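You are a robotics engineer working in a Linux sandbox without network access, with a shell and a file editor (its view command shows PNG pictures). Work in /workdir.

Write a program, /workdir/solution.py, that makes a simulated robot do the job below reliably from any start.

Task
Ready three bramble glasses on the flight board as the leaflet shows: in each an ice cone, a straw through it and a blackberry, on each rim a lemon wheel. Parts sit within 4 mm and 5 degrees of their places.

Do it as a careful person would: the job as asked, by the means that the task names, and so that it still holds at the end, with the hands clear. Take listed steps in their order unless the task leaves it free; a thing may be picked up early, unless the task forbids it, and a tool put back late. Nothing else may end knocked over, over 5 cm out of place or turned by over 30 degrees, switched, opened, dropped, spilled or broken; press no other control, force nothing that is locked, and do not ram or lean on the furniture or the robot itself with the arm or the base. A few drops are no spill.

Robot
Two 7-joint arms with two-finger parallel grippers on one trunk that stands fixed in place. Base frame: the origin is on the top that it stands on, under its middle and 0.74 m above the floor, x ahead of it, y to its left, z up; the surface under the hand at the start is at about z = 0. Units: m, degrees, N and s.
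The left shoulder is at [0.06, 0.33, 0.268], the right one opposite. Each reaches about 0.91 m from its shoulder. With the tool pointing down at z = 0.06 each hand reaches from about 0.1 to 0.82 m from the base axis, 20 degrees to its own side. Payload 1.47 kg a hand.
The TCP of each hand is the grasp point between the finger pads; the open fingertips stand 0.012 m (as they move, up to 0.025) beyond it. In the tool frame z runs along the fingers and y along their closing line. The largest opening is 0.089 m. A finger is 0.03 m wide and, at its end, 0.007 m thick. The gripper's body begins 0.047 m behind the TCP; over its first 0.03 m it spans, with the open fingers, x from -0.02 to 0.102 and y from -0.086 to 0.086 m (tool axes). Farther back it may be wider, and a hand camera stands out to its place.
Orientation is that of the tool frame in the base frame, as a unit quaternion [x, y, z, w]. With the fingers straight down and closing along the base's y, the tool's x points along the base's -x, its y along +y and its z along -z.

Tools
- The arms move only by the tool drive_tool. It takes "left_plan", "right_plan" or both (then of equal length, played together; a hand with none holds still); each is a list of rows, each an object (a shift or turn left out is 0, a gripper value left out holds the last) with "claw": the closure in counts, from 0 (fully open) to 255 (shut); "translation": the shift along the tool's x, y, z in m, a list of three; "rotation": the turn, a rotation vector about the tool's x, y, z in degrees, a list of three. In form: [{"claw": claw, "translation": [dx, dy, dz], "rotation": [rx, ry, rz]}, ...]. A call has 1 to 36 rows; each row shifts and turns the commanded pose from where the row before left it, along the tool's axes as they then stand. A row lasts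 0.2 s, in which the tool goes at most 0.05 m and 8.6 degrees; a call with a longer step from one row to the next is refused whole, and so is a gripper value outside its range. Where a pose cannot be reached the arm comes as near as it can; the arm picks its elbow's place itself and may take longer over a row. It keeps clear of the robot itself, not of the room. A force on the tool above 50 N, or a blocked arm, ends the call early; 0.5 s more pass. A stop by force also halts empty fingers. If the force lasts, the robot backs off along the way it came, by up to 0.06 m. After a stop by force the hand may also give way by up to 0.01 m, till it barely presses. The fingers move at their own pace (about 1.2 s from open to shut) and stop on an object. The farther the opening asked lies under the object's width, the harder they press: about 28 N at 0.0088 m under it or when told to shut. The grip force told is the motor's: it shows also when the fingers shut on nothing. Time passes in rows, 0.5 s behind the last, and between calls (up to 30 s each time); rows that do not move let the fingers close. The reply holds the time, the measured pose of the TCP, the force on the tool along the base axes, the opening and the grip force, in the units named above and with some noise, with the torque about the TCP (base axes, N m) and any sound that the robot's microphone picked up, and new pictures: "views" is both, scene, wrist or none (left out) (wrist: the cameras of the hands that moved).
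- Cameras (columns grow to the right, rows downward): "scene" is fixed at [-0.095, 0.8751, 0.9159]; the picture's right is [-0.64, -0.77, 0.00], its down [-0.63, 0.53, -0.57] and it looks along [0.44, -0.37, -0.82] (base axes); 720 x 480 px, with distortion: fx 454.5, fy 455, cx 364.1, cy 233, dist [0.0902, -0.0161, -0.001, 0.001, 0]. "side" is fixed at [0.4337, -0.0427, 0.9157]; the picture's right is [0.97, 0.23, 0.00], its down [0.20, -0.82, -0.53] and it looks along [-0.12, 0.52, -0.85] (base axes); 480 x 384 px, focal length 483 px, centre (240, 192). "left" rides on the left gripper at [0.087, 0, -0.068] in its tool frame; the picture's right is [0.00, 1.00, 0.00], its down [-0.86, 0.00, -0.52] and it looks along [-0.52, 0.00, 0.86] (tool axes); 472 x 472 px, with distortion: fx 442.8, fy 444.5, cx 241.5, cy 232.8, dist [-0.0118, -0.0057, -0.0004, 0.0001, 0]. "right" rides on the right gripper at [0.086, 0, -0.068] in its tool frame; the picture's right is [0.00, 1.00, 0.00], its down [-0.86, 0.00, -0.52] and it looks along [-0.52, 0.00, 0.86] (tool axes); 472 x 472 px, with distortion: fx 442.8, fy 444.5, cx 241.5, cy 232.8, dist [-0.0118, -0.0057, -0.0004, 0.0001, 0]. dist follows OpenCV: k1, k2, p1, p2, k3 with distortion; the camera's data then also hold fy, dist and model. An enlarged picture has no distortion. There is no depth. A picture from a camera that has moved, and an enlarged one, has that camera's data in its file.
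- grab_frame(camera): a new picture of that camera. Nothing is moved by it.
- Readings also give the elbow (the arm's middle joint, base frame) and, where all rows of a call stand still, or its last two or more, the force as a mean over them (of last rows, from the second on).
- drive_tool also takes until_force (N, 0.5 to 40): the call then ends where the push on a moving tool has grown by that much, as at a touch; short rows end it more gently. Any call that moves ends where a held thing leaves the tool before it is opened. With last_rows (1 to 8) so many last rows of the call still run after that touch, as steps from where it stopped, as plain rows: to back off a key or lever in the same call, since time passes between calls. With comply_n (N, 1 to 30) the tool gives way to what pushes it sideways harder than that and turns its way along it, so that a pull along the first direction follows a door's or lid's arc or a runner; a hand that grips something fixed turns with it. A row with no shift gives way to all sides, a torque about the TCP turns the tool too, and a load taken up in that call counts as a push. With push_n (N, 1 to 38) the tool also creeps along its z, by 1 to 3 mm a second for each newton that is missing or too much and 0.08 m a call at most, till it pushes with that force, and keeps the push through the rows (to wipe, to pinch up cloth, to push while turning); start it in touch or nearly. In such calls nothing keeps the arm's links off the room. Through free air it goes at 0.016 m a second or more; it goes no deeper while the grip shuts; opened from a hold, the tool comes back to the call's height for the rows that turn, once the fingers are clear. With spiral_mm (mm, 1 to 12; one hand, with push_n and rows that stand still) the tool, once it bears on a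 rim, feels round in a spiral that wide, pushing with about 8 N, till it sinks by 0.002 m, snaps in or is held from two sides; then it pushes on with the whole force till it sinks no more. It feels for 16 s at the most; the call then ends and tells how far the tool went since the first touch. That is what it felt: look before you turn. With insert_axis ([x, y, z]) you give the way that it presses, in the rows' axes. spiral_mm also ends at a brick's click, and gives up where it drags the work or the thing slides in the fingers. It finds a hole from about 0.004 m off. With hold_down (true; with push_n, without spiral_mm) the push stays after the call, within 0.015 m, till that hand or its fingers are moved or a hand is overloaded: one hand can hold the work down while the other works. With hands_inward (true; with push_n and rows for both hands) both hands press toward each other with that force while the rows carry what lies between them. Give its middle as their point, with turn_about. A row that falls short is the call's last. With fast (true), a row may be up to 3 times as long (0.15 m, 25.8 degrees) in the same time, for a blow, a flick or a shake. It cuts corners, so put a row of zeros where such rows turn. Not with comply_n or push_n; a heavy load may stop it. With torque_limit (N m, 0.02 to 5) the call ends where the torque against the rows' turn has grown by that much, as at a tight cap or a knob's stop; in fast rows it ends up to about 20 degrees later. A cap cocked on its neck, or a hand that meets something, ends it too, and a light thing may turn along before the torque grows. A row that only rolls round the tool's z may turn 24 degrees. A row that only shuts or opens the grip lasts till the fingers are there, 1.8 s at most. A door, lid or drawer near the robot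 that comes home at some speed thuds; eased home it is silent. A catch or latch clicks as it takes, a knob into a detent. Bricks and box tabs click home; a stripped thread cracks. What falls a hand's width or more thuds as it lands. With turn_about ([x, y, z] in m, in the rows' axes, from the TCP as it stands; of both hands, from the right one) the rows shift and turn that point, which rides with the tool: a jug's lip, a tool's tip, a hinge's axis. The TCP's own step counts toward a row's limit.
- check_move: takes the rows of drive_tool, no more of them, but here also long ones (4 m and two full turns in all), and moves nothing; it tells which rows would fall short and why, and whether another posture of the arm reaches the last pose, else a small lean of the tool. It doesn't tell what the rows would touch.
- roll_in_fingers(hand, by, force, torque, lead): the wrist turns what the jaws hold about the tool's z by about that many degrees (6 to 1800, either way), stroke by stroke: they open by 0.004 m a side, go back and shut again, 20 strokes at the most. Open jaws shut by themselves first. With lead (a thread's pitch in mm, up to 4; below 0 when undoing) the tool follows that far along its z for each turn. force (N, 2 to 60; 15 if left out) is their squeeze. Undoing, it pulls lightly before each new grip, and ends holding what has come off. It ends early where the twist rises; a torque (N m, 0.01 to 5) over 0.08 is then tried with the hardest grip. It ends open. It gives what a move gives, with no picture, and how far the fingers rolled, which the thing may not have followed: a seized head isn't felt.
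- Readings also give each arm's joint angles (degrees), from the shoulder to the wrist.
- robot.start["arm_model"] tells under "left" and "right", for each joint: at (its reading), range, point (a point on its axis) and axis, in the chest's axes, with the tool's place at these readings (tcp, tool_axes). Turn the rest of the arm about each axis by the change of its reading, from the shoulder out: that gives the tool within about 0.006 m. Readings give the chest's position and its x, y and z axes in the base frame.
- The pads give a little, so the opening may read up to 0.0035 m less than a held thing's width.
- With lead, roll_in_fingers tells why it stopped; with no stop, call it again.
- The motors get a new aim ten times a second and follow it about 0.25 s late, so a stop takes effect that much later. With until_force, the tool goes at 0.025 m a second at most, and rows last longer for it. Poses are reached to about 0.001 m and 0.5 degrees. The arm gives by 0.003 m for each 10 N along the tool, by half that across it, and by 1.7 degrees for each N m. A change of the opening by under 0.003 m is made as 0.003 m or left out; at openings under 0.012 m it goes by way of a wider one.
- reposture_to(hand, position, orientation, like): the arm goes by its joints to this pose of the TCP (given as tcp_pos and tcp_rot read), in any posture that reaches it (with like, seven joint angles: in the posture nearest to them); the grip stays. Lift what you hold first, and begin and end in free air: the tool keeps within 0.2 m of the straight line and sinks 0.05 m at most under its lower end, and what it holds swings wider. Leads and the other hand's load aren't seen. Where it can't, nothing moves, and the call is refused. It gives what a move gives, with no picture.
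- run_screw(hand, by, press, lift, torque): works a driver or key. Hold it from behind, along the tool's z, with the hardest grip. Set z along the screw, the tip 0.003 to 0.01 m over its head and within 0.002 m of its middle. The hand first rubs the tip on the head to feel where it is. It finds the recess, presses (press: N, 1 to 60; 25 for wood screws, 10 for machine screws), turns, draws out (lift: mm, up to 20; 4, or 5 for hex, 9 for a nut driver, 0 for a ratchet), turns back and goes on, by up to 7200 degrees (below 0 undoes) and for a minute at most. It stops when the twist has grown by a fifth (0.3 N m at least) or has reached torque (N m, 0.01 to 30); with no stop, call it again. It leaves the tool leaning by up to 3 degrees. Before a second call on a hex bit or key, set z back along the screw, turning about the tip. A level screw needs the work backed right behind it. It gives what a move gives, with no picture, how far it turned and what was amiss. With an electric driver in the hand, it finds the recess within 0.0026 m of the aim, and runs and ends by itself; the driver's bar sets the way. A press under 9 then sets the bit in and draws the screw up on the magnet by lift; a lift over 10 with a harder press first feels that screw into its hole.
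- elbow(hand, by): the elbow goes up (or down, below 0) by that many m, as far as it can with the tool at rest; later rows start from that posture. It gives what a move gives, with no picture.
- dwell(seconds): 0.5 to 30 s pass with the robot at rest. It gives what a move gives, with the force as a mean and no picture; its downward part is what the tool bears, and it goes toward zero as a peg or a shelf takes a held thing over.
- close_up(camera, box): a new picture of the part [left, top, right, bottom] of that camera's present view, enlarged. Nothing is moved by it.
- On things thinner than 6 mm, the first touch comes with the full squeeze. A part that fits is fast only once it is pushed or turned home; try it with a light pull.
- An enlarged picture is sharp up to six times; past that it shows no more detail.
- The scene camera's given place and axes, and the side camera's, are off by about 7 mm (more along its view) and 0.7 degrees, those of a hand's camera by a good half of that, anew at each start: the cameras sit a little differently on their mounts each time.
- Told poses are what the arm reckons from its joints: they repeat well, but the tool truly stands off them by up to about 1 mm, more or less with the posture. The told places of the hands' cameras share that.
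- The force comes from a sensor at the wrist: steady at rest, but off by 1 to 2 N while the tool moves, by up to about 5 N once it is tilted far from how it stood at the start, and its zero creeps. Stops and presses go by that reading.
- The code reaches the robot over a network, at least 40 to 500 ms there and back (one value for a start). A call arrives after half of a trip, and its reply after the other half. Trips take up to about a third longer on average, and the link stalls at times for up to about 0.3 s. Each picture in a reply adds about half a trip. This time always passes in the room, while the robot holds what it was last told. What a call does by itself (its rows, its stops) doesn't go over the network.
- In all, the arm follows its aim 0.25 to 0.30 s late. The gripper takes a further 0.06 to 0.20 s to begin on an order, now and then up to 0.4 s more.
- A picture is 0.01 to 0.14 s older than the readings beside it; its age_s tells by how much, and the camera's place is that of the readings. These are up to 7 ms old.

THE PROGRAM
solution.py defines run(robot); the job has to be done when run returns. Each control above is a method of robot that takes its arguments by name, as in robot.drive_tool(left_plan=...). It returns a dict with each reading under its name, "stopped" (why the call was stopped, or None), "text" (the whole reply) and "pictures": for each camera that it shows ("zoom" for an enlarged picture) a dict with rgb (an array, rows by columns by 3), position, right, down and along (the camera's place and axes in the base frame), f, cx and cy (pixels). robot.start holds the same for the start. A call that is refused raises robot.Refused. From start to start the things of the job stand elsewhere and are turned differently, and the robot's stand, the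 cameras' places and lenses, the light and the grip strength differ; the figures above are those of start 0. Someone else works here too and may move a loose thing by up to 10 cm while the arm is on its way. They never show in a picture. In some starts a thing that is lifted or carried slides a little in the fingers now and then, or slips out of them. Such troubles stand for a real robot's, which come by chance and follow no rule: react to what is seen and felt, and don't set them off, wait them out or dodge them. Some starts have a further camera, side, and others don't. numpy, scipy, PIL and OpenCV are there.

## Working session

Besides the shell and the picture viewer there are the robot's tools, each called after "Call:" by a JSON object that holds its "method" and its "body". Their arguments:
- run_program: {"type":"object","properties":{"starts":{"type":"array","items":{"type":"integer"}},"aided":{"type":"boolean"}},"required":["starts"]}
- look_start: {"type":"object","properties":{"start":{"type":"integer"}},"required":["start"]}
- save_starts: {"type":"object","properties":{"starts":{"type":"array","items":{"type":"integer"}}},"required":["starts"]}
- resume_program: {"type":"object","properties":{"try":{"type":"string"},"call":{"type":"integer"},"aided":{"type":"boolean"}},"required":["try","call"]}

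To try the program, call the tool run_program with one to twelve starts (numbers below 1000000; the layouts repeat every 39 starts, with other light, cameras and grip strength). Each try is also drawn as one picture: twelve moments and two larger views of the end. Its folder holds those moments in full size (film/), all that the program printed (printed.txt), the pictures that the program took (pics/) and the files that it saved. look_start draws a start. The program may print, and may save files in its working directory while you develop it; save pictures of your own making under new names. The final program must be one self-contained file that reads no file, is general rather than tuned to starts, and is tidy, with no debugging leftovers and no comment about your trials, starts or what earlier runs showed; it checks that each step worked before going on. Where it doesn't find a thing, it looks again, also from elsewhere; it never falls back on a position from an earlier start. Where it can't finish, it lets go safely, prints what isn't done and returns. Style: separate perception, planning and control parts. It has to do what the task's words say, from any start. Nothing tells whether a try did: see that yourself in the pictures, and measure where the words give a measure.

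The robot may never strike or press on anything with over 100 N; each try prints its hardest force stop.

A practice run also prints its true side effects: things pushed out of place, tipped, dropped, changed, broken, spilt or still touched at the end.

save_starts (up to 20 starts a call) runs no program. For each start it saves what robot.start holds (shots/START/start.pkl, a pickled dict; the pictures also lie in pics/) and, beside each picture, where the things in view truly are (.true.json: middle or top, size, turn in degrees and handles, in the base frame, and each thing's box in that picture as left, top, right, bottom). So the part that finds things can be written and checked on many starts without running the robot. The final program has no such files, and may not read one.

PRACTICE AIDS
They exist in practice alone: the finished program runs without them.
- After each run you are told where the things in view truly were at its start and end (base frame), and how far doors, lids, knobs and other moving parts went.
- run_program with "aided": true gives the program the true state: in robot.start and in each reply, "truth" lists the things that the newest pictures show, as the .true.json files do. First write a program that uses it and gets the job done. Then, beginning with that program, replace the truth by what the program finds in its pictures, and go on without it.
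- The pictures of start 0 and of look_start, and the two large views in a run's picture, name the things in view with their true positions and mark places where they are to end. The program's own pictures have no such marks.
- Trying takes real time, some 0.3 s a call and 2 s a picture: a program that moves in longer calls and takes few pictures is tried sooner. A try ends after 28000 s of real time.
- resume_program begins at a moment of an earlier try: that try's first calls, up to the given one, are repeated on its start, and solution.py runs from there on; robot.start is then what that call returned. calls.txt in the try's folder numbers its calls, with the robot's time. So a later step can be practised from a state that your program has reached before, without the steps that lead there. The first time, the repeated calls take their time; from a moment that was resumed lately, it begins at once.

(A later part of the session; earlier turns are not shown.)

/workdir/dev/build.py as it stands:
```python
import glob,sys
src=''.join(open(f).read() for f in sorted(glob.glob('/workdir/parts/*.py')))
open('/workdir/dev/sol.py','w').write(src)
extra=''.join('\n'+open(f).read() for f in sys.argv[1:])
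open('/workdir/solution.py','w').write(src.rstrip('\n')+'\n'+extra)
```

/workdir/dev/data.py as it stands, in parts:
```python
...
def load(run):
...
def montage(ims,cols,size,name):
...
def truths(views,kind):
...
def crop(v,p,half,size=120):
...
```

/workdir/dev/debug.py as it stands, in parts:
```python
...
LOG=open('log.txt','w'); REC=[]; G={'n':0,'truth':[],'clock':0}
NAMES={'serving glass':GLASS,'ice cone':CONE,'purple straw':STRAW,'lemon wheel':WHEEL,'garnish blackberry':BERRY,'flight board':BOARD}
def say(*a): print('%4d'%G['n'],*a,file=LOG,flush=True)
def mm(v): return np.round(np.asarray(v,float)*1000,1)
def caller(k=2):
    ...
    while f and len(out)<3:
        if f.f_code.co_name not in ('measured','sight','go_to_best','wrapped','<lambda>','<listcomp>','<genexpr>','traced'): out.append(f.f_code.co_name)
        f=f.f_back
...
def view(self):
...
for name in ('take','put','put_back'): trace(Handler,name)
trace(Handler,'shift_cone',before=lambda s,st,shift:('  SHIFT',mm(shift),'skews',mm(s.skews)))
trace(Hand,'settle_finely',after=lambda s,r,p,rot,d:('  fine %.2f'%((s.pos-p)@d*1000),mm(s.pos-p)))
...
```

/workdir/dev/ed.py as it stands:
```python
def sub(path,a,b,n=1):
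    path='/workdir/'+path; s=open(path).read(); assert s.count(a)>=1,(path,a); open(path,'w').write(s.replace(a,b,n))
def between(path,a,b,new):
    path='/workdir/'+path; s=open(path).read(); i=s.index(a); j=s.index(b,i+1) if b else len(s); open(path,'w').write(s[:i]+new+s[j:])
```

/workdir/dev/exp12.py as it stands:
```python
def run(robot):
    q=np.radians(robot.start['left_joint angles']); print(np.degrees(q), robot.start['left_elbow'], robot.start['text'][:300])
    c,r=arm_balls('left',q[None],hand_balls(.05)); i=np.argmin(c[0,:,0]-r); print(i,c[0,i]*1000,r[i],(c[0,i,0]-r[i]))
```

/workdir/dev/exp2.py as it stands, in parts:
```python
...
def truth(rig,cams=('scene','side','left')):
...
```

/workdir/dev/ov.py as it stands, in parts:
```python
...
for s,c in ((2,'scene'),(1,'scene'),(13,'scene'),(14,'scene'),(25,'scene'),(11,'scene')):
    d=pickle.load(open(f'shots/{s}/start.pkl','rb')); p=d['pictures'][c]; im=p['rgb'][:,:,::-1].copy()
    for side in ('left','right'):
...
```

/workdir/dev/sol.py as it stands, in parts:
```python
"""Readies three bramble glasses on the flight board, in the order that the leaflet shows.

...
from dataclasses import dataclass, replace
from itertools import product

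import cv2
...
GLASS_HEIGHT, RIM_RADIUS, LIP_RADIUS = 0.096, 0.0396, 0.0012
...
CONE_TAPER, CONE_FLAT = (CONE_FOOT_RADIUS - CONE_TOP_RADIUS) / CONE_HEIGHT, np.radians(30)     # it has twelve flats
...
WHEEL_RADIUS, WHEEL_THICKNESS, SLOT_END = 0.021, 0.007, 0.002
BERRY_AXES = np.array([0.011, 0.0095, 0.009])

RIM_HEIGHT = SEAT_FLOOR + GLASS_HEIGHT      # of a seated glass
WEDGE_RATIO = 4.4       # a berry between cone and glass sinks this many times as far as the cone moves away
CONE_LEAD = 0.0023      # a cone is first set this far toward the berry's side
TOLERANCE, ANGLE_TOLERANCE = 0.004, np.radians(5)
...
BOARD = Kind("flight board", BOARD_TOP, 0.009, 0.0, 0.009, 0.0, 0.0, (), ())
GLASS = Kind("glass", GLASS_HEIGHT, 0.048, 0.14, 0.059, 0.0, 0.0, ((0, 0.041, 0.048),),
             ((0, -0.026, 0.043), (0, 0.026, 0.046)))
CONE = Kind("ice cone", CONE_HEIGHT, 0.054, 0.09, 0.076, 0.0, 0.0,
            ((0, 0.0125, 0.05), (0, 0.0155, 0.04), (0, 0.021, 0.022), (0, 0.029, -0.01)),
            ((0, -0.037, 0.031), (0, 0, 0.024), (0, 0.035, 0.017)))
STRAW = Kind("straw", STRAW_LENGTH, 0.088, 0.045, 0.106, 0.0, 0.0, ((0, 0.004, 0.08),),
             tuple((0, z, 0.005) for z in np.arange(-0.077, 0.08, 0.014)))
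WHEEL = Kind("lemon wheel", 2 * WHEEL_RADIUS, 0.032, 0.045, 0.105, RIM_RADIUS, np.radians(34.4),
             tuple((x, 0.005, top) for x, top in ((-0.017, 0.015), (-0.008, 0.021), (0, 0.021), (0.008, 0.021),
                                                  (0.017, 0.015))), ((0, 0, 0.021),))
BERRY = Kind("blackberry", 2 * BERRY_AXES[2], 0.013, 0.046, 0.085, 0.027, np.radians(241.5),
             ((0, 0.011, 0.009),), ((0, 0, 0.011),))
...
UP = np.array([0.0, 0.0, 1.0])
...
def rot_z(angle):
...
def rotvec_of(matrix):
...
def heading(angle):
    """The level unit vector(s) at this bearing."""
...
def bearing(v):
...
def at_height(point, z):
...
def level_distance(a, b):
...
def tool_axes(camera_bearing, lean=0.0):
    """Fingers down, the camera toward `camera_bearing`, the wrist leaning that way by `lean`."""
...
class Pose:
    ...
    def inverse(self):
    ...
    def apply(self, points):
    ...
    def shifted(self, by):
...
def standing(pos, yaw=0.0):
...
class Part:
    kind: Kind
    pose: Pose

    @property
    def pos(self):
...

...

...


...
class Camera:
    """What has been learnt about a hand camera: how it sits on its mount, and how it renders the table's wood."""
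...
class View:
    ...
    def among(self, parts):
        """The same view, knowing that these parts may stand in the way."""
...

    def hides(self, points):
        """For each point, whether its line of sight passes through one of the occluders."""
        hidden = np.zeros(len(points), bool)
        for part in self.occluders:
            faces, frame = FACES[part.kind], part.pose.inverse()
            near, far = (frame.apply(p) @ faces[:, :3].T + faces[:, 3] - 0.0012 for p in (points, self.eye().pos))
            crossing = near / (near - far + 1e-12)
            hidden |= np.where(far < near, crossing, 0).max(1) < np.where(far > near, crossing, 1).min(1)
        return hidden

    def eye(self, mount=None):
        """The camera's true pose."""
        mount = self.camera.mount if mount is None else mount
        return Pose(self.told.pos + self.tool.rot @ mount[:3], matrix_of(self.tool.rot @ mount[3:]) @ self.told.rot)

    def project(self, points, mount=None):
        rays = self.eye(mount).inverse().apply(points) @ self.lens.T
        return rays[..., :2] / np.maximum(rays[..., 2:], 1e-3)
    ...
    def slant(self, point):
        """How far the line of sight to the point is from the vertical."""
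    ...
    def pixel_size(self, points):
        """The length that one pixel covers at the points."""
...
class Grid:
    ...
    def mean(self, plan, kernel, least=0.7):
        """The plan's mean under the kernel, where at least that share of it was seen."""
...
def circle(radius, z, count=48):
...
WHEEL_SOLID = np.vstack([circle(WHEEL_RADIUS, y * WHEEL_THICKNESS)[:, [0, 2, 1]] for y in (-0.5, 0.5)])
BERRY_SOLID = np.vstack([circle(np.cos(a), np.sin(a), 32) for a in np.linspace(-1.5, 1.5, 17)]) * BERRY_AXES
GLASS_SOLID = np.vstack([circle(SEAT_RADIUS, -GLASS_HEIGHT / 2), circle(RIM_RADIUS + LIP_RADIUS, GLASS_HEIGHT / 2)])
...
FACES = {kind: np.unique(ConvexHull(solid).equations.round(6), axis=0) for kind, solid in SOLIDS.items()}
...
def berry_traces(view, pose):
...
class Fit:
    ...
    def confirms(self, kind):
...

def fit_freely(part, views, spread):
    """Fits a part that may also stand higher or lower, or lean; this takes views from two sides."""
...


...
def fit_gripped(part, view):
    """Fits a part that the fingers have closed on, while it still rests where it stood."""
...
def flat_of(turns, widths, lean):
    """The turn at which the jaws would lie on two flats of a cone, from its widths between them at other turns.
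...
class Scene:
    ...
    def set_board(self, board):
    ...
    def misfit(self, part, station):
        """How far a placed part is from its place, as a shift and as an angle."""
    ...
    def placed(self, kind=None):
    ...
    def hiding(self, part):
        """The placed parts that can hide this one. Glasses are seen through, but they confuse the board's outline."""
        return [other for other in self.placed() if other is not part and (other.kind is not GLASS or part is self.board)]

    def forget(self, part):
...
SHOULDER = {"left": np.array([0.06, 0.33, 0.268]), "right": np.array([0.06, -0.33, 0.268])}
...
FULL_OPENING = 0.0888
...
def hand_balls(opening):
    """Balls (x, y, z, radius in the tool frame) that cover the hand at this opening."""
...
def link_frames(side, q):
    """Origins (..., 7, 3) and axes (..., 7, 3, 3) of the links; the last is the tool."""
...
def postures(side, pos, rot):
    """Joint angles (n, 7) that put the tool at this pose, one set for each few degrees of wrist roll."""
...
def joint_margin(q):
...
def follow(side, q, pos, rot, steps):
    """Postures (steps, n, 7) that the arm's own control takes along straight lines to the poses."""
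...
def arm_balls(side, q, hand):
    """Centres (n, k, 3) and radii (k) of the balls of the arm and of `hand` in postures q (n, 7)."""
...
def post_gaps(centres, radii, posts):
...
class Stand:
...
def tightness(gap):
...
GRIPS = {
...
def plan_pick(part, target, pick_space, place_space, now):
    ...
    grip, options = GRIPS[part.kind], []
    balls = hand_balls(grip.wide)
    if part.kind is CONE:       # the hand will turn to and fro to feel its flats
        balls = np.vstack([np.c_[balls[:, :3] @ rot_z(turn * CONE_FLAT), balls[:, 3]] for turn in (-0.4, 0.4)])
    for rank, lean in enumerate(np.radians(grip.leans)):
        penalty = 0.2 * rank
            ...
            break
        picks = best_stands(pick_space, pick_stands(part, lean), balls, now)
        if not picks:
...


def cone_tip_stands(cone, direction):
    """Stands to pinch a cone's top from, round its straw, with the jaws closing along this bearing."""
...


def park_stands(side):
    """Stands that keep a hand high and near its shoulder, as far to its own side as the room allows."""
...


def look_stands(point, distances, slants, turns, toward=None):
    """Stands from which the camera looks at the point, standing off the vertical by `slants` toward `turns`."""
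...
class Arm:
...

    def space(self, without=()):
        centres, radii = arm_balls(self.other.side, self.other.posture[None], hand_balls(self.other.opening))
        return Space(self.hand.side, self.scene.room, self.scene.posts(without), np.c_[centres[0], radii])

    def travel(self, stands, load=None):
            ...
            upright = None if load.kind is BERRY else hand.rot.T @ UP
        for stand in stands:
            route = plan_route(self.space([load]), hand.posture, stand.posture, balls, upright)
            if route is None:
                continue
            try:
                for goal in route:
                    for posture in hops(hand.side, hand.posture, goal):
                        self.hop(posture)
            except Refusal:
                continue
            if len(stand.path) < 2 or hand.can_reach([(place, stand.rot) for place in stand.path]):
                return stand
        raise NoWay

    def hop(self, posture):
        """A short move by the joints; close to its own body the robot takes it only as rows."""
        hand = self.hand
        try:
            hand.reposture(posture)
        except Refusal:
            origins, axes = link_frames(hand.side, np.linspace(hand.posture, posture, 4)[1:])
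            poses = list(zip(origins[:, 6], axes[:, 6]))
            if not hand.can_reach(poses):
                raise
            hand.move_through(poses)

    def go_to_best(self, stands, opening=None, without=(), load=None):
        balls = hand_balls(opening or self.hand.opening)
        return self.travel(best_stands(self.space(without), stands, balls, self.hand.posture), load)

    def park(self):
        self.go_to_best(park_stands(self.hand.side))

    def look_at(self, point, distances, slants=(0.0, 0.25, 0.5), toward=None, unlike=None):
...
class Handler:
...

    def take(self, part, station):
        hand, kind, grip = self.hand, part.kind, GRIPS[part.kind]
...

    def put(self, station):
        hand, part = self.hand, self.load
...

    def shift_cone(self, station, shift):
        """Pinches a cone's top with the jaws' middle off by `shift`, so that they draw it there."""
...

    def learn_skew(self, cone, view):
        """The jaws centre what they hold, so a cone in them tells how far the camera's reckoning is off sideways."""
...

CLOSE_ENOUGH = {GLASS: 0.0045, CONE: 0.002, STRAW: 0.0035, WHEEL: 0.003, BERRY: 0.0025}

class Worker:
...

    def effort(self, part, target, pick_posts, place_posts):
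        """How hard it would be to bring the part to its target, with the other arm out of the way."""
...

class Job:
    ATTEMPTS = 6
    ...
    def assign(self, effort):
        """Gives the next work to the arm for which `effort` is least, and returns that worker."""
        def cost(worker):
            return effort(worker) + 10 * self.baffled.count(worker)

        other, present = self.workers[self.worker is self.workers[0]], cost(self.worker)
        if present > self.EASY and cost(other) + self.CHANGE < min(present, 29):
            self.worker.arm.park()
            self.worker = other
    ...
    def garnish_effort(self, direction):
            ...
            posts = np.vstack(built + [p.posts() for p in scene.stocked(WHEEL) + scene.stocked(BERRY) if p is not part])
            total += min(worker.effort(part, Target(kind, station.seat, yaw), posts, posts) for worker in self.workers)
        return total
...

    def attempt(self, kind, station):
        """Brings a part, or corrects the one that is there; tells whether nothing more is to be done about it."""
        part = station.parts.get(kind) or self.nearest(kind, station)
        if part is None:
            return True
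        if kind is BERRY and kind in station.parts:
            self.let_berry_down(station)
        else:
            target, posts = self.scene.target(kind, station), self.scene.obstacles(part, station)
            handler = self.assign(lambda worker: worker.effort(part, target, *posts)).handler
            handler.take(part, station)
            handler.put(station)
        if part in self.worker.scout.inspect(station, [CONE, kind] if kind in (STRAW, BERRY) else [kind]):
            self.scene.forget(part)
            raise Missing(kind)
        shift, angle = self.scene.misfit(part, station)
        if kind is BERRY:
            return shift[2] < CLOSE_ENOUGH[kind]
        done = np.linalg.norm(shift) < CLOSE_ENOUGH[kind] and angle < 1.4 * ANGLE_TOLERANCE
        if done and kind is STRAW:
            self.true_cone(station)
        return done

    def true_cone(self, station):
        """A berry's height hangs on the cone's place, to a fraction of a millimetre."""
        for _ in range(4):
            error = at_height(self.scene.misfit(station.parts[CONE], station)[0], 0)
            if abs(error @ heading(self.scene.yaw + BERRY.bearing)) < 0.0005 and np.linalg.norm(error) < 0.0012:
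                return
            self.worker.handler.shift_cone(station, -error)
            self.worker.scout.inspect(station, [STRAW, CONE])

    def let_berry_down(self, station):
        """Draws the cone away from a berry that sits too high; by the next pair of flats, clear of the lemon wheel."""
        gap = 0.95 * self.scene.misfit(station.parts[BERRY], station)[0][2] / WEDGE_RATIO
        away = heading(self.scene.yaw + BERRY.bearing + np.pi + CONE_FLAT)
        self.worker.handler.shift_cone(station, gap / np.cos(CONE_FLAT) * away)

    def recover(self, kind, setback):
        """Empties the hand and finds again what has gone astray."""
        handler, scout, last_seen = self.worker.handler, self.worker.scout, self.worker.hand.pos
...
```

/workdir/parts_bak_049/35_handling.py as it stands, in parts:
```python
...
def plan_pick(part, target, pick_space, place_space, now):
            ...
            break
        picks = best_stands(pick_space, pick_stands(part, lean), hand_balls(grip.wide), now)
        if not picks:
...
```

```bash
cd /workdir && python3 dev/build.py dev/debug.py && cd dev && cat > tb2.py <<'P'
from data import *
ims=[]
for run in sys.argv[1:]:
    R=load(run)
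    for i,r in enumerate(R):
        for f in r['fits']:
            if f[0]=='fit_freely' and f[1]=='blackberry':
                cam=Camera(); cam.mount=r['mount']; cam.wood=r['wood']
                V=[view(x,cam) for x in R[i-1:i+1]]; pose=Pose(*f[3])
                for v in V:
                    im=crop(v,pose.pos,.022,200); c=v.project(pose.pos); k=200/(2*.022/v.pixel_size(pose.pos))
                    t=berry_traces(v,pose)[0]
                    for a in (v.project(pose.apply(t.points))[::2]-c)*k+100: cv2.circle(im,(int(a[0]),int(a[1])),1,(0,255,0),-1)
                    T=min(truths(V,BERRY),key=lambda t:np.linalg.norm(t['centre']-pose.pos))
                    a=(v.project(np.array(T['centre']))-c)*k+100; cv2.circle(im,(int(a[0]),int(a[1])),2,(255,0,0),-1); cv2.circle(im,(100,100),1,(0,255,0),-1)
                    cv2.putText(im,'%.1f s%.1f'%((pose.pos[2]-T['centre'][2])*1000,v.slant(pose.pos)),(2,14),0,.5,(0,0,255),2)
                    ims.append(im)
montage(ims[:18],6,(200,200),'m1.png')
P
python3 tb2.py 050_start17 050_start26
```

```text
(no output)
```

View /workdir/pics/m1.png

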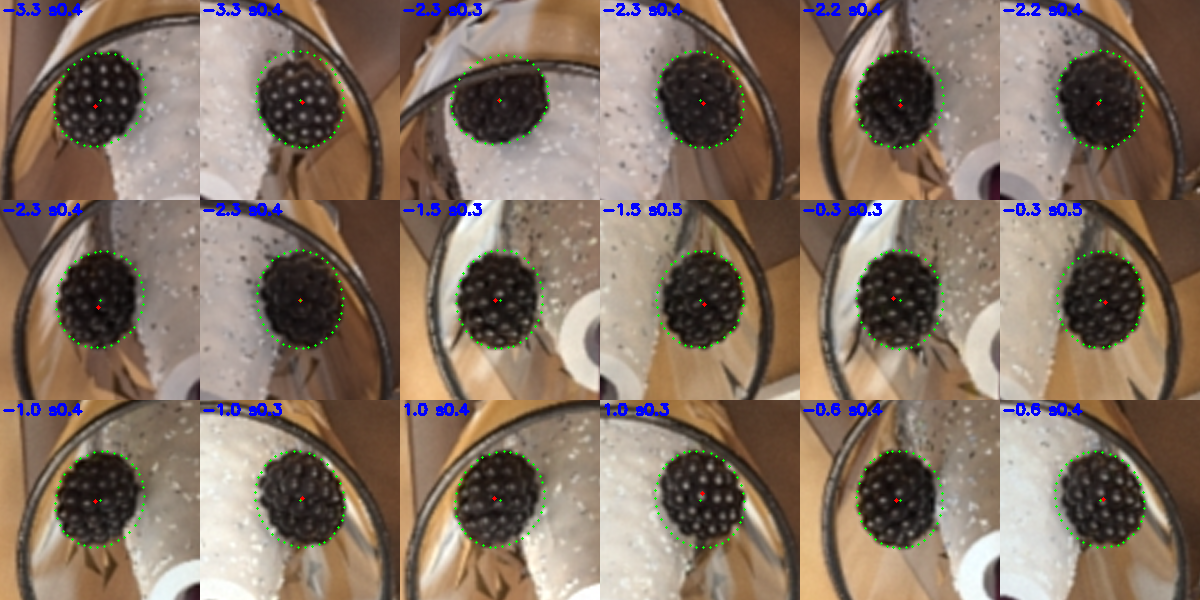

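```bash
cd /workdir && python3 - <<'P'
import sys; sys.path.insert(0,'dev')
from ed import *
between('parts/20_view.py',"    def hides(self","    def eye(",'''    def hides(self, points):
        """For each point, whether its line of sight passes through one of the occluders; a glass is open at the top."""
        hidden = np.zeros(len(points), bool)
        for part in self.occluders:
            faces, frame = FACES[part.kind], part.pose.inverse()
            local, eye = frame.apply(points), frame.apply(self.eye().pos)
            near, far = (p @ faces[:, :3].T + faces[:, 3] - 0.0012 for p in (local, eye))
            crossing = near / (near - far + 1e-12)
            through = np.where(far < near, crossing, 0).max(1) < np.where(far > near, crossing, 1).min(1)
            if part.kind is GLASS:
                mouth = local + (eye - local) * ((GLASS_HEIGHT / 2 - local[:, 2]) / (eye[2] - local[:, 2]))[:, None]
                within = np.hypot(mouth[:, 0], mouth[:, 1]) < RIM_RADIUS - 2 * LIP_RADIUS
                through &= ~(within & (near.max(1) < 0) & (local[:, 2] > -GLASS_HEIGHT / 3))
            hidden |= through
        return hidden

''')
sub('parts/26_scene.py','''        """The placed parts that can hide this one. Glasses are seen through, but they confuse the board's outline."""
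        return [other for other in self.placed() if other is not part and (other.kind is not GLASS or part is self.board)]
''','''        """The placed parts that can hide this one. A glass's wall bends the light too much for what is inside it."""
        return [other for other in self.placed()
                if other is not part and (other.kind is not GLASS or part.kind in (BOARD, CONE, BERRY))]
''')
P
python3 dev/build.py dev/debug.py && cd dev && cat > tb3.py <<'P'
from data import *
import sol
cases=[]
for run in sys.argv[1:]:
    R=load(run)
    for i,r in enumerate(R):
        F={f[1]:f for f in r['fits'] if f[0]=='fit_freely'}
        if 'blackberry' in F and 'ice cone' in F:
            cam=Camera(); cam.mount=r['mount']; cam.wood=r['wood']
            V=[view(x,cam) for x in R[i-1:i+1]]; P={k:Part(k,Pose(*F[k.name][3])) for k in (GLASS,CONE,BERRY)}
            T={k:np.array(min(truths(V,k),key=lambda t:np.linalg.norm(t['centre']-P[k].pos))['centre']) for k in P}
            cases.append((V,P,T))
base=sol.BERRY_SOLID.copy()
for wall in (0,1):
    e=[]
    for V,P,T in cases:
        f=fit_freely(P[CONE],[v.among([P[BERRY]]+[P[GLASS]]*wall) for v in V],.003); e.append([*((f.pose.pos-P[GLASS].pos)-(T[CONE]-T[GLASS]))*1000,f.quality,f.shown])
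    print('cone wall',wall,np.mean(e,0),np.std(e,0))
    for scale in (1,.97,.94,.91):
        sol.BERRY_SOLID=base*scale; e=[]
        for V,P,T in cases:
            f=fit_freely(P[BERRY],[v.among([P[CONE]]+[P[GLASS]]*wall) for v in V],.003)
            e.append([*((f.pose.pos-P[GLASS].pos)-(T[BERRY]-T[GLASS]))*1000,f.quality,f.shown])
        print(wall,scale,len(e),np.mean(e,0),np.std(e,0))
P
python3 tb3.py 050_start17 050_start26 050_start34 050_start6 049_start4 049_start11 049_start15 049_start26
```

```text
cone wall 0 [ 0.11 -0.12 -0.2   0.42  0.97] [0.45 0.33 0.36 0.02 0.01]
0 1 49 [ 0.42 -0.13 -0.31  0.58  0.84] [0.67 0.55 0.93 0.08 0.03]
0 0.97 49 [ 0.21 -0.16 -0.28  0.63  0.86] [0.56 0.44 0.62 0.07 0.02]
0 0.94 49 [ 0.12 -0.13 -0.23  0.63  0.88] [0.54 0.44 0.52 0.05 0.03]
0 0.91 49 [ 0.06 -0.08  0.1   0.59  0.9 ] [0.52 0.45 0.64 0.05 0.03]
cone wall 1 [ 0.1  -0.12 -0.19  0.44  0.79] [0.45 0.33 0.36 0.03 0.03]
1 1 49 [ 0.21 -0.18 -0.59  0.62  0.75] [0.6  0.53 0.82 0.06 0.1 ]
1 0.97 49 [ 0.11 -0.18 -0.41  0.66  0.78] [0.53 0.47 0.57 0.04 0.09]
1 0.94 49 [ 0.07 -0.14 -0.26  0.65  0.82] [0.53 0.45 0.48 0.03 0.08]
1 0.91 49 [ 0.05 -0.09  0.16  0.61  0.86] [0.53 0.44 0.61 0.04 0.07]
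```

```bash
cd /workdir && python3 - <<'P'
import sys; sys.path.insert(0,'dev')
from ed import *
H='parts/00_head.py'
sub(H,"BERRY_AXES = np.array([0.011, 0.0095, 0.009])","BERRY_AXES, BERRY_LOOK = np.array([0.011, 0.0095, 0.009]), 0.945      # its knobbly outline looks that much smaller")
sub(H,"WEDGE_RATIO = 4.4 ","WEDGE_RATIO = 5.1 ")
sub(H,"CONE_LEAD = 0.0023 ","CONE_LEAD = 0.0022 ")
sub(H,"from itertools import product\n","from functools import cached_property\nfrom itertools import product\n")
sub('parts/23_fit.py',"np.linspace(-1.5, 1.5, 17)]) * BERRY_AXES","np.linspace(-1.5, 1.5, 17)]) * BERRY_AXES * BERRY_LOOK")
sub('parts/10_geometry.py',"    kind: Kind\n    pose: Pose\n","    kind: Kind\n    pose: Pose\n    felt: bool = False      # of a cone: whether a flat is known to face along its x\n")

A='parts/35_handling.py'
sub(A,'''    balls = hand_balls(grip.wide)
    if part.kind is CONE:       # the hand will turn to and fro to feel its flats
        balls = np.vstack([np.c_[balls[:, :3] @ rot_z(turn * CONE_FLAT), balls[:, 3]] for turn in (-0.4, 0.4)])
''','')
sub(A,"pick_stands(part, lean), balls, now)","pick_stands(part, lean), hand_balls(grip.wide), now)")
sub(A,'''def cone_tip_stands(''','''def plan_feel(cone, space, now):
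    """Stands from which the hand can grip a cone and turn to and fro round it; the more upright, the better it feels."""
    balls = hand_balls(GRIPS[CONE].wide)
    balls = np.vstack([np.c_[balls[:, :3] @ rot_z(turn * CONE_FLAT), balls[:, 3]] for turn in (-0.4, 0.4)])
    stands = [replace(stand, cost=10 * lean ** 2) for lean in np.radians(GRIPS[CONE].leans) for stand in pick_stands(cone, lean)]
    return best_stands(space, stands, balls, now)


def cone_tip_stands(''')
between(A,"def park_stands(","def look_stands(",'''def plan_parking(space, now, busy):
    """Stands that keep an arm high, near its shoulder, and as far as can be from the space over the busy places."""
    side, hand, outward = space.side, hand_balls(FULL_OPENING), np.sign(SHOULDER[space.side][1])
    q = np.concatenate([postures(side, SHOULDER[side] + radius * heading(angle) + rise * UP, tool_axes(angle + turn))[::3]
                        for angle in outward * np.radians([75, 50, 25, 10, 0]) for radius in (0.3, 0.24)
                        for rise in (0.1, 0.2) for turn in np.arange(4) * np.pi / 2])
    gap = space.gap(q, hand)
    q, gap = q[gap > 0], gap[gap > 0]
    centres, radii = arm_balls(side, q, hand)
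    leeway = np.mean([np.minimum(post_gaps(centres, radii, np.array([[*place[:2], 0, 0.55]])), 0.3) for place in busy], 0)
    cost = awkwardness(side, q, now) + tightness(gap) - 15 * leeway
    return [Stand(None, [], posture=q[k]) for k in np.argsort(cost)[:40:5]]


''')

C='parts/40_control.py'
between(C,"        for stand in stands:\n            route = plan_route","    def go_to_best(",'''        for stand in stands:
            route = plan_route(self.space([load]), hand.posture, stand.posture, balls, upright)
            if route is None:
                continue
            try:
                for goal in route:
                    for posture in hops(hand.side, hand.posture, goal):
                        self.hop(posture, balls, load)
            except Refusal:
                continue
            if len(stand.path) < 2 or hand.can_reach([(place, stand.rot) for place in stand.path]):
                return stand
        raise NoWay

    def hop(self, posture, balls, load):
        """A short move by the joints. Close to its own body the robot takes it only as rows, where it picks the
        elbow's way itself; so that way is foreseen and checked."""
        hand = self.hand
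        try:
            hand.reposture(posture)
        except Refusal:
            origins, axes = link_frames(hand.side, np.linspace(hand.posture, posture, 4)[1:])
            poses, path = list(zip(origins[:, 6], axes[:, 6])), [hand.posture]
            for pos, rot in poses:
                path += list(follow(hand.side, path[-1][None], pos[None], rot[None], 6)[:, 0])
            clear = self.space([load]).gap(np.array(path[3:]), balls).min() > 0 and np.abs(path[-1] - posture).max() < 0.2
            if not clear or not hand.can_reach(poses):
                raise
            hand.move_through(poses)

''')
sub(C,'''    def park(self):
        self.go_to_best(park_stands(self.hand.side))
''','''    @cached_property
    def parking(self):
        """Stands out of the other arm's way, the best first."""
        places = [part.pos for part in self.scene.stock] + 3 * [station.seat for station in self.scene.stations]
        busy = [place for place in places if level_distance(place, SHOULDER[self.other.side]) < 0.75]
        return plan_parking(self.space(), self.hand.posture, busy or [(0.3, 0.0), (0.3, -0.3)])

    def park(self):
        self.travel(self.parking)
''')
sub(C,'''    def space(self, without=()):
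        centres, radii = arm_balls(self.other.side, self.other.posture[None], hand_balls(self.other.opening))
''','''    def space(self, without=(), other_posture=None):
        other_posture = self.other.posture if other_posture is None else other_posture
        centres, radii = arm_balls(self.other.side, other_posture[None], hand_balls(self.other.opening))
''')

J='parts/50_job.py'
between(J,"    def effort(self, part","class Job:",'''    def effort(self, part, target, obstacles, other):
        """How hard it would be to bring the part to its target past these obstacles, with the other worker parked."""
        space = self.arm.space(other_posture=other.arm.parking[0].posture)
        options = plan_pick(part, target, *(replace(space, posts=posts) for posts in obstacles), self.hand.posture)
        return options[0].cost if options else 30


''')
sub(J,'''        def cost(worker):
            return effort(worker) + 10 * self.baffled.count(worker)

        other, present = self.workers[self.worker is self.workers[0]], cost(self.worker)
        if present > self.EASY and cost(other) + self.CHANGE < min(present, 29):
''','''        def cost(worker, idle):
            return effort(worker, idle) + 10 * self.baffled.count(worker)

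        other = self.workers[self.worker is self.workers[0]]
        present = cost(self.worker, other)
        if present > self.EASY and cost(other, self.worker) + self.CHANGE < min(present, 29):
''')
sub(J,"total += min(worker.effort(part, Target(kind, station.seat, yaw), posts, posts) for worker in self.workers)","total += min(worker.effort(part, Target(kind, station.seat, yaw), (posts, posts), idle)\n                         for worker, idle in (self.workers, self.workers[::-1]))")
sub(J,'''            target, posts = self.scene.target(kind, station), self.scene.obstacles(part, station)
            handler = self.assign(lambda worker: worker.effort(part, target, *posts)).handler
''','''            target, obstacles = self.scene.target(kind, station), self.scene.obstacles(part, station)
            handler = self.assign(lambda worker, idle: worker.effort(part, target, obstacles, idle)).handler
''')
between(J,"    def take(self, part, station):","    def put(self, station):",'''    def approach(self, part, stands):
        """Brings the open fingers round the part from the first stand that can be reached; returns that grasp."""
        hand, grip = self.hand, GRIPS[part.kind]
        hand.set_opening(grip.wide)
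        grasp, seen = self.arm.travel(stands).note, False
        for rise in grip.rises:
            self.hover(part.pose @ grasp, rise)
            seen |= self.sight(part, 0.0015 if seen else 0.003, hand.view())
        if not seen:
            raise Missing(part.kind)
        tool = part.pose @ grasp
        self.hover(tool, grip.rises[-1])
        if hand.feel_toward(tool.pos, 3) and hand.pos[2] > tool.pos[2] + 0.004:
            raise Missing(part.kind)
        return grasp

    def feel_flats(self, cone, space):
        """A cone's flats do not show in pictures, but the jaws close farthest where they lie on two of them."""
        hand, grip, turns, widths = self.hand, GRIPS[CONE], [], []
        grasp = self.approach(cone, plan_feel(cone, space, hand.posture))
        for turn in (np.arange(6) - 2.5) / 6 * CONE_FLAT:
            tool = Pose(cone.pos, rot_z(turn) @ cone.pose.rot) @ grasp
            hand.move(tool.pos, tool.rot)
            if not self.close(grip):
                raise Missing(CONE)
            turns.append(turn + rotvec_of(hand.rot @ tool.rot.T)[2])
            widths.append(hand.opening + 2 * CONE_TAPER * (hand.pos[2] - tool.pos[2]))
            hand.set_opening(grip.loose)
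        flat = flat_of(np.array(turns), np.array(widths), np.arccos(-grasp.rot[2, 2]))
        cone.pose, cone.felt = Pose(cone.pos, rot_z(flat) @ cone.pose.rot), True
        hand.move(hand.pos + grip.rises[0] * UP, (cone.pose @ grasp).rot, 0.1)

    def take(self, part, station):
        hand, kind, grip = self.hand, part.kind, GRIPS[part.kind]
        spaces = [replace(self.arm.space(), posts=posts) for posts in self.scene.obstacles(part, station)]
        if kind is CONE and not part.felt:
            self.feel_flats(part, spaces[0])
        self.approach(part, plan_pick(part, self.scene.target(kind, station), *spaces, hand.posture))
        if not self.close(grip):
            raise Missing(kind)
        view = hand.view().among(self.scene.hiding(part))
        fit = fit_gripped(part, view)
        if kind is CONE:
            self.learn_skew(part, view)
        self.scene.forget(part)
        self.load, self.origin = part, part.pose
        self.held = hand.pose.inverse() @ (fit.pose if fit.confirms(kind) else part.pose)
        hand.move(hand.pos + grip.rises[0] * UP, speed=0.1)
        self.sight_load(hand.view())

''')
between(J,"    def shift_cone(","    def learn_skew(",'''    def shift_cone(self, station, shift, earlier=None):
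        """Pinches a cone's top with the jaws' middle off by `shift`, so that they draw it there; returns the stand.

        The arm repeats itself better than the camera measures, so a shift can go on from an earlier one's stand."""
        hand, cone = self.hand, station.parts[CONE]
        hand.set_opening(CONE_TIP.wide + 2 * np.linalg.norm(shift))
        if earlier:
            stand, tool = self.arm.travel([earlier]), earlier.note.shifted(shift)
            self.hover(tool, CONE_TIP.rises[-1])
        else:
            close_by = [part for part in station.parts.values() if part.kind is not STRAW]
            stand = self.arm.go_to_best(cone_tip_stands(cone, bearing(shift)), without=close_by)
            grasp = standing(cone.pos).inverse() @ Pose(stand.path[-1], stand.rot)
            self.hover(standing(cone.pos) @ grasp, CONE_TIP.rises[-1])
            if not self.sight(cone, 0.001, hand.view()):
                raise Missing(CONE)
            tool = standing(cone.pos + shift - self.skew * stand.rot[:, 1]) @ grasp
        if not hand.feel_toward(tool.pos, 3):
            hand.settle_finely(tool.pos, tool.rot, tool.rot[:, 1])
            tool = Pose(hand.pos, tool.rot)
            if self.close(CONE_TIP):
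                self.learn_skew(cone, hand.view())
        self.let_go(CONE_TIP.loose, CONE_TIP.rises[0])
        return replace(stand, note=tool)

''')
between(J,"    def attempt(self","    def recover(",'''    def attempt(self, kind, station):
        """Brings a part, or takes up again the one that is there; tells whether nothing more is to be done about it."""
        part = station.parts.get(kind) or self.nearest(kind, station)
        if part is None:
            return True
        if kind is not BERRY or kind not in station.parts:
            target, obstacles = self.scene.target(kind, station), self.scene.obstacles(part, station)
            handler = self.assign(lambda worker, idle: worker.effort(part, target, obstacles, idle)).handler
            handler.take(part, station)
            handler.put(station)
        if part in self.worker.scout.inspect(station, [CONE, kind] if kind in (STRAW, BERRY) else [kind]):
            self.scene.forget(part)
            raise Missing(kind)
        if kind is BERRY:
            self.let_berry_down(station)
            return True
        shift, angle = self.scene.misfit(part, station)
        done = np.linalg.norm(shift) < CLOSE_ENOUGH[kind] and angle < 1.4 * ANGLE_TOLERANCE
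        if done and kind is STRAW:
            self.true_cone(station)
        return done

    def true_cone(self, station):
        """A berry's height hangs on the cone's place, to a fraction of a millimetre."""
        for _ in range(4):
            error = at_height(self.scene.misfit(station.parts[CONE], station)[0], 0)
            if abs(error @ heading(self.scene.yaw + BERRY.bearing)) < 0.0005 and np.linalg.norm(error) < 0.0012:
                return
            self.worker.handler.shift_cone(station, -error)
            self.worker.scout.inspect(station, [STRAW, CONE])

    def let_berry_down(self, station):
        """Draws the cone away from a berry that sits too high; by the next pair of flats, clear of the lemon wheel.

        A berry cannot be raised again, so the first and least exact draw stops short."""
        away, pinch = heading(self.scene.yaw + BERRY.bearing + np.pi + CONE_FLAT), None
        for _ in range(5):
            excess = self.scene.misfit(station.parts[BERRY], station)[0][2]
            if excess < CLOSE_ENOUGH[BERRY]:
                return
            sink = excess - (0.0003 if pinch else 0.9 * CLOSE_ENOUGH[BERRY])
            pinch = self.worker.handler.shift_cone(station, sink / WEDGE_RATIO / np.cos(CONE_FLAT) * away, pinch)
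            if station.parts[BERRY] in self.worker.scout.inspect(station, [CONE, BERRY]):
                return

''')
sub(J,"WHEEL: 0.003, BERRY: 0.0025}","WHEEL: 0.003, BERRY: 0.002}")
D='dev/debug.py'
sub(D,"before=lambda s,st,shift:('  SHIFT',mm(shift),'skews',mm(s.skews)))","before=lambda s,st,shift,e=None:('  SHIFT',mm(shift),'again' if e else '','skews',mm(s.skews)))")
P
python3 dev/build.py && cat > dev/plantest.py <<'P'
import sys,time,os; os.chdir('/workdir'); sys.path.insert(0,'dev')
import sol; from sol import *; from lay import truth; import pickle
NAMES={'serving glass':GLASS,'ice cone':CONE,'purple straw':STRAW,'lemon wheel':WHEEL,'garnish blackberry':BERRY}
rng=np.random.default_rng(int(os.environ.get('SEED',0)))
def room_of(T,r):
    cy=np.mean([t['centre'][1] for t in T['ice cone']]); r.wall_y=cy+.71
    fx=max(max(t['centre'][0] for t in T['lemon wheel']),max(t['centre'][0] for t in T['garnish blackberry']))+.05
    r.back_x=fx+.17; r.free_x[:]=r.back_x; r.free_x[(r.YS>cy+.04)&(r.YS<cy+.48)]=fx; r.free_x[r.YS<cy-.2]=fx
    r.clutter_y=min(t['centre'][1] for t in T['purple straw'])-.06
class FH(Hand):
    def __init__(s,rig,side): s.side=side; s.camera=Camera(); s.q=np.radians(rig.reply[side+'_joint angles']); s.o=FULL_OPENING
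    pos=property(lambda s:link_frames(s.side,s.q)[0][6]); rot=property(lambda s:link_frames(s.side,s.q)[1][6]); posture=property(lambda s:s.q); opening=property(lambda s:s.o)
    def reposture(s,q): s.q=q
    def can_reach(s,p): return True
    def move(s,pos,rot=None,speed=0):
        s.q=follow(s.side,s.q[None],pos[None],(s.rot if rot is None else rot)[None],4)[-1,0]
        if joint_margin(s.q)<0: EV.append('LIMIT')
    def settle_finely(s,p,r,d): s.move(p,r)
    def feel_toward(s,p,*a): s.move(p); return False
    def set_opening(s,o): s.o=o; return o
    def view(s): return V(s.pose)
class V:
    def __init__(s,t): s.tool=t
    def among(s,p): return s
sol.Hand=FH
Handler.sight=lambda *a:True; Handler.learn_skew=lambda *a:None
def sl(s,v):
    s.held=Pose(s.held.pos+rng.normal(0,.0004,3),s.held.rot); s.load.pose=v.tool@s.held
Handler.sight_load=sl
def close(s,g): s.hand.o=np.mean(g.holds); return True
Handler.close=close
def lower(s,t): s.hand.move(t.pos,t.rot); EV.append('%s%d'%(s.hand.side[0],round(np.degrees(np.arcsin(-t.rot[2,0]))))); return True
Handler.lower=lower
sol.fit_gripped=lambda p,v:Fit(p.pose,1,1,[]); sol.flat_of=lambda t,w,l:(EV.append('f30') if l>.3 else 0,rng.uniform(-.26,.26))[1]
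def inspect(s,st,kinds):
    side=s.scene.yaw+kinds[-1].bearing; sides=(side-1.1,side+1.1) if kinds[-1].offset else (None,None)
    n=len(s.look_twice(at_height(st.seat,.11),.22,(.45,.3,.6),sides))
    if n<2: EV.append('VIEWS%d'%n)
    return []
Scout.inspect=inspect
def orient(s):
    n=len(s.look_round_board()); s.oriented=True
    if n<4: EV.append('orient%d'%n)
Scout.orient=orient
def survey(s):
    room_of(T,s.room); b=T['flight board'][0]; s.scene.set_board(Part(BOARD,standing(b['centre'],np.radians(b['yaw']))))
    s.scene.stock=[Part(k,standing(t['centre'],np.radians(t['yaw']))) for n,k in NAMES.items() for t in T[n]]; orient(s)
Scout.survey=survey
Job.true_cone=lambda s,st:s.worker.handler.shift_cone(st,.001*heading(rng.uniform(0,6.3)))
Job.let_berry_down=lambda s,st:s.worker.handler.shift_cone(st,.001*heading(s.scene.yaw+BERRY.bearing+np.pi+CONE_FLAT))
Scout.take_stock=lambda *a:None
_rec=Job.recover
def rec(s,k,sb,*a):
    import traceback; EV.append('<%s:%s>'%(s.worker.hand.side[0],[f.name for f in traceback.extract_tb(sb.__traceback__) if f.name not in('install','attempt','travel','go_to_best','<lambda>')][:2])); _rec(s,k,sb,*a)
Job.recover=rec
_ins=Job.install
def ins(s,k,st):
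    if st is s.scene.stations[0]: EV.append('|')
    _ins(s,k,st)
Job.install=ins
class R:
    Refused=KeyError
for s in map(int,sys.argv[1:]):
    T=truth(s); R.start=pickle.load(open(f'shots/{s}/start.pkl','rb')); EV=[]; t0=time.time()
    try: Job(R).run()
    except Exception as e: import traceback; EV.append('CRASH '+traceback.format_exc()[-300:])
    print(s,' '.join(EV).replace("'",''),'%ds'%(time.time()-t0),flush=True)
P
export OMP_NUM_THREADS=1; (python3 dev/plantest.py $(seq 0 2 38) > /tmp/p0.txt 2>&1 &  python3 dev/plantest.py $(seq 1 2 38) > /tmp/p1.txt 2>&1; wait); sort -n /tmp/p0.txt /tmp/p1.txt | cut -c1-260
```

```text
0 | l0 l0 l0 | l0 l0 l0 | l0 l0 l0 | l0 l0 l0 | l-15 l-15 l15 21s
1 | l-15 l-15 l0 | l0 l0 l0 | l0 l0 l0 | l0 l-15 l0 | l-15 l-15 l15 25s
2 | l0 l0 l0 | l0 l0 l0 | l15 r0 r0 | r0 r0 r0 | r-15 r-15 r-15 26s
3 | l0 l30 l0 | l0 l0 l0 | l0 l0 l0 | l0 l0 l0 | l15 l-15 l15 28s
4 | l-30 l-30 l-30 | l15 l0 l0 | l15 l0 l0 | l-15 l0 l0 | l45 l45 l15 24s
5 | l0 l15 l30 | l0 l0 l-15 | l15 l15 l15 | l0 l0 l0 | l45 l15 l15 31s
6 | l-30 l0 l-15 | l15 l0 l0 | l15 l0 l0 | l0 l0 l0 | l45 l0 l15 25s
7 | l-15 l0 l0 | l15 l0 l0 | l0 l0 l0 | l-15 l0 l0 | l-15 l15 l-15 24s
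8 | l0 l-30 l0 | l0 l0 l0 | l15 l15 r0 | r0 r0 r0 | r-15 r-15 r-15 30s
9 | l-15 l0 l30 | l0 l0 l-15 | l15 r0 r0 | r0 r0 r0 | r0 r15 r15 32s
10 | l-15 l30 l0 | l0 l0 l0 | l0 l15 l15 | l0 l0 l-15 | l15 l15 l15 28s
11 | l0 l30 l-30 | l0 l0 l0 | l15 l15 l-15 | l0 l0 l0 | l-15 l-15 l-15 29s
12 | l-30 l-15 l0 | l15 l0 l0 | l15 l15 l15 | l0 l0 l0 | l45 r-15 r15 30s
13 | l-30 l0 l0 | l0 l0 l0 | l15 r0 r0 | r0 r0 r0 | r-15 r-15 r-15 29s
14 | l30 l0 l0 | l0 l0 l-15 | l15 r0 r0 | r0 r0 r0 | r-15 r-15 r-15 31s
15 | l-30 l-15 l0 | l0 l0 l0 | l15 l15 l15 | l0 l0 l0 | l0 l-15 l-15 26s
16 | l0 l-30 l-42 | l0 l0 l0 | l0 l0 l0 | l0 l0 l0 | l0 l-15 l-15 27s
17 | l-15 l0 l-15 | l-15 l0 l0 | l0 l0 l0 | l0 l0 l0 | l45 l-15 l15 20s
18 | l-15 l-15 l0 | l0 l0 l0 | l0 l0 l0 | l0 l15 l0 | l15 l-15 l15 26s
19 | l0 l0 l0 | l15 l0 l0 | l0 l0 l0 | l0 l0 l-15 | l15 l15 l15 20s
20 | l-15 l0 l15 | l-15 l0 l0 | l0 l0 l0 | l0 l0 l0 | l45 r-15 r15 27s
21 | l0 l30 l-30 | l0 l0 l0 | r15 r0 r0 | r-15 r0 r0 | r-15 r-15 r-15 28s
22 | l-42 l0 l0 | l15 l0 l0 | l15 l15 l15 | l0 l0 l-9 | l45 l15 l0 31s
23 | l0 l0 l0 | l-15 l0 l0 | l0 l0 l0 | l0 l0 l0 | l15 l15 l15 20s
24 | l0 l-30 l0 | l0 l0 l0 | l0 l0 l0 | l0 l0 l0 | l15 l-15 l15 27s
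25 | l0 l-15 l-30 | l0 l0 l0 | l0 l0 l0 | l0 l0 l0 | l15 l15 l15 26s
26 | l-30 l0 l0 | l15 l0 l0 | l15 l15 l-15 | l0 l0 l0 | l45 l-15 l-15 28s
27 | l-15 l0 l-42 | l-15 l0 l0 | l0 l0 l0 | l-15 l0 l0 | l-45 l15 l-15 21s
28 | l-30 l0 l-42 | l0 l0 l0 | l15 r0 r0 | r0 r0 r0 | r15 r15 r15 29s
29 | l15 l0 l0 | l0 l0 l0 | l15 l15 l15 | l0 l0 l0 | l0 l-15 l-15 30s
30 | l0 l0 l0 | l0 l0 l-15 | r0 r0 r0 | r0 r0 r-15 | r-15 r15 r15 26s
31 | l15 l0 l0 | l0 l0 l0 | l15 l15 r0 | r-15 r0 r0 | r15 r15 r15 29s
32 | l-30 l0 l0 | l0 l0 l0 | r0 r0 r0 | r0 r0 r0 | r-15 r-15 r-15 29s
33 | l0 l-15 l-42 | l0 l0 l0 | l15 r0 r0 | r0 r0 r-15 | r15 r15 r15 27s
34 | l-30 l15 l-15 | l15 l-15 l0 | l15 l15 l15 | l0 l0 l-15 | l0 l45 l15 35s
35 | l-30 l30 l-30 | l-15 l0 l0 | l0 l0 l0 | l15 l0 l0 | l45 l45 l0 27s
36 | l-15 l0 l0 | l-15 l0 l0 | l0 l0 l0 | l0 l0 l0 | l45 l-15 l15 22s
37 | l0 l0 | l0 l0 | l15 r0 | r0 r0 | r-15 r-15 22s
38 | l0 l-30 l30 | l0 l0 l0 | l0 l0 l0 | l0 l0 l0 | l15 l0 l15 27s
```

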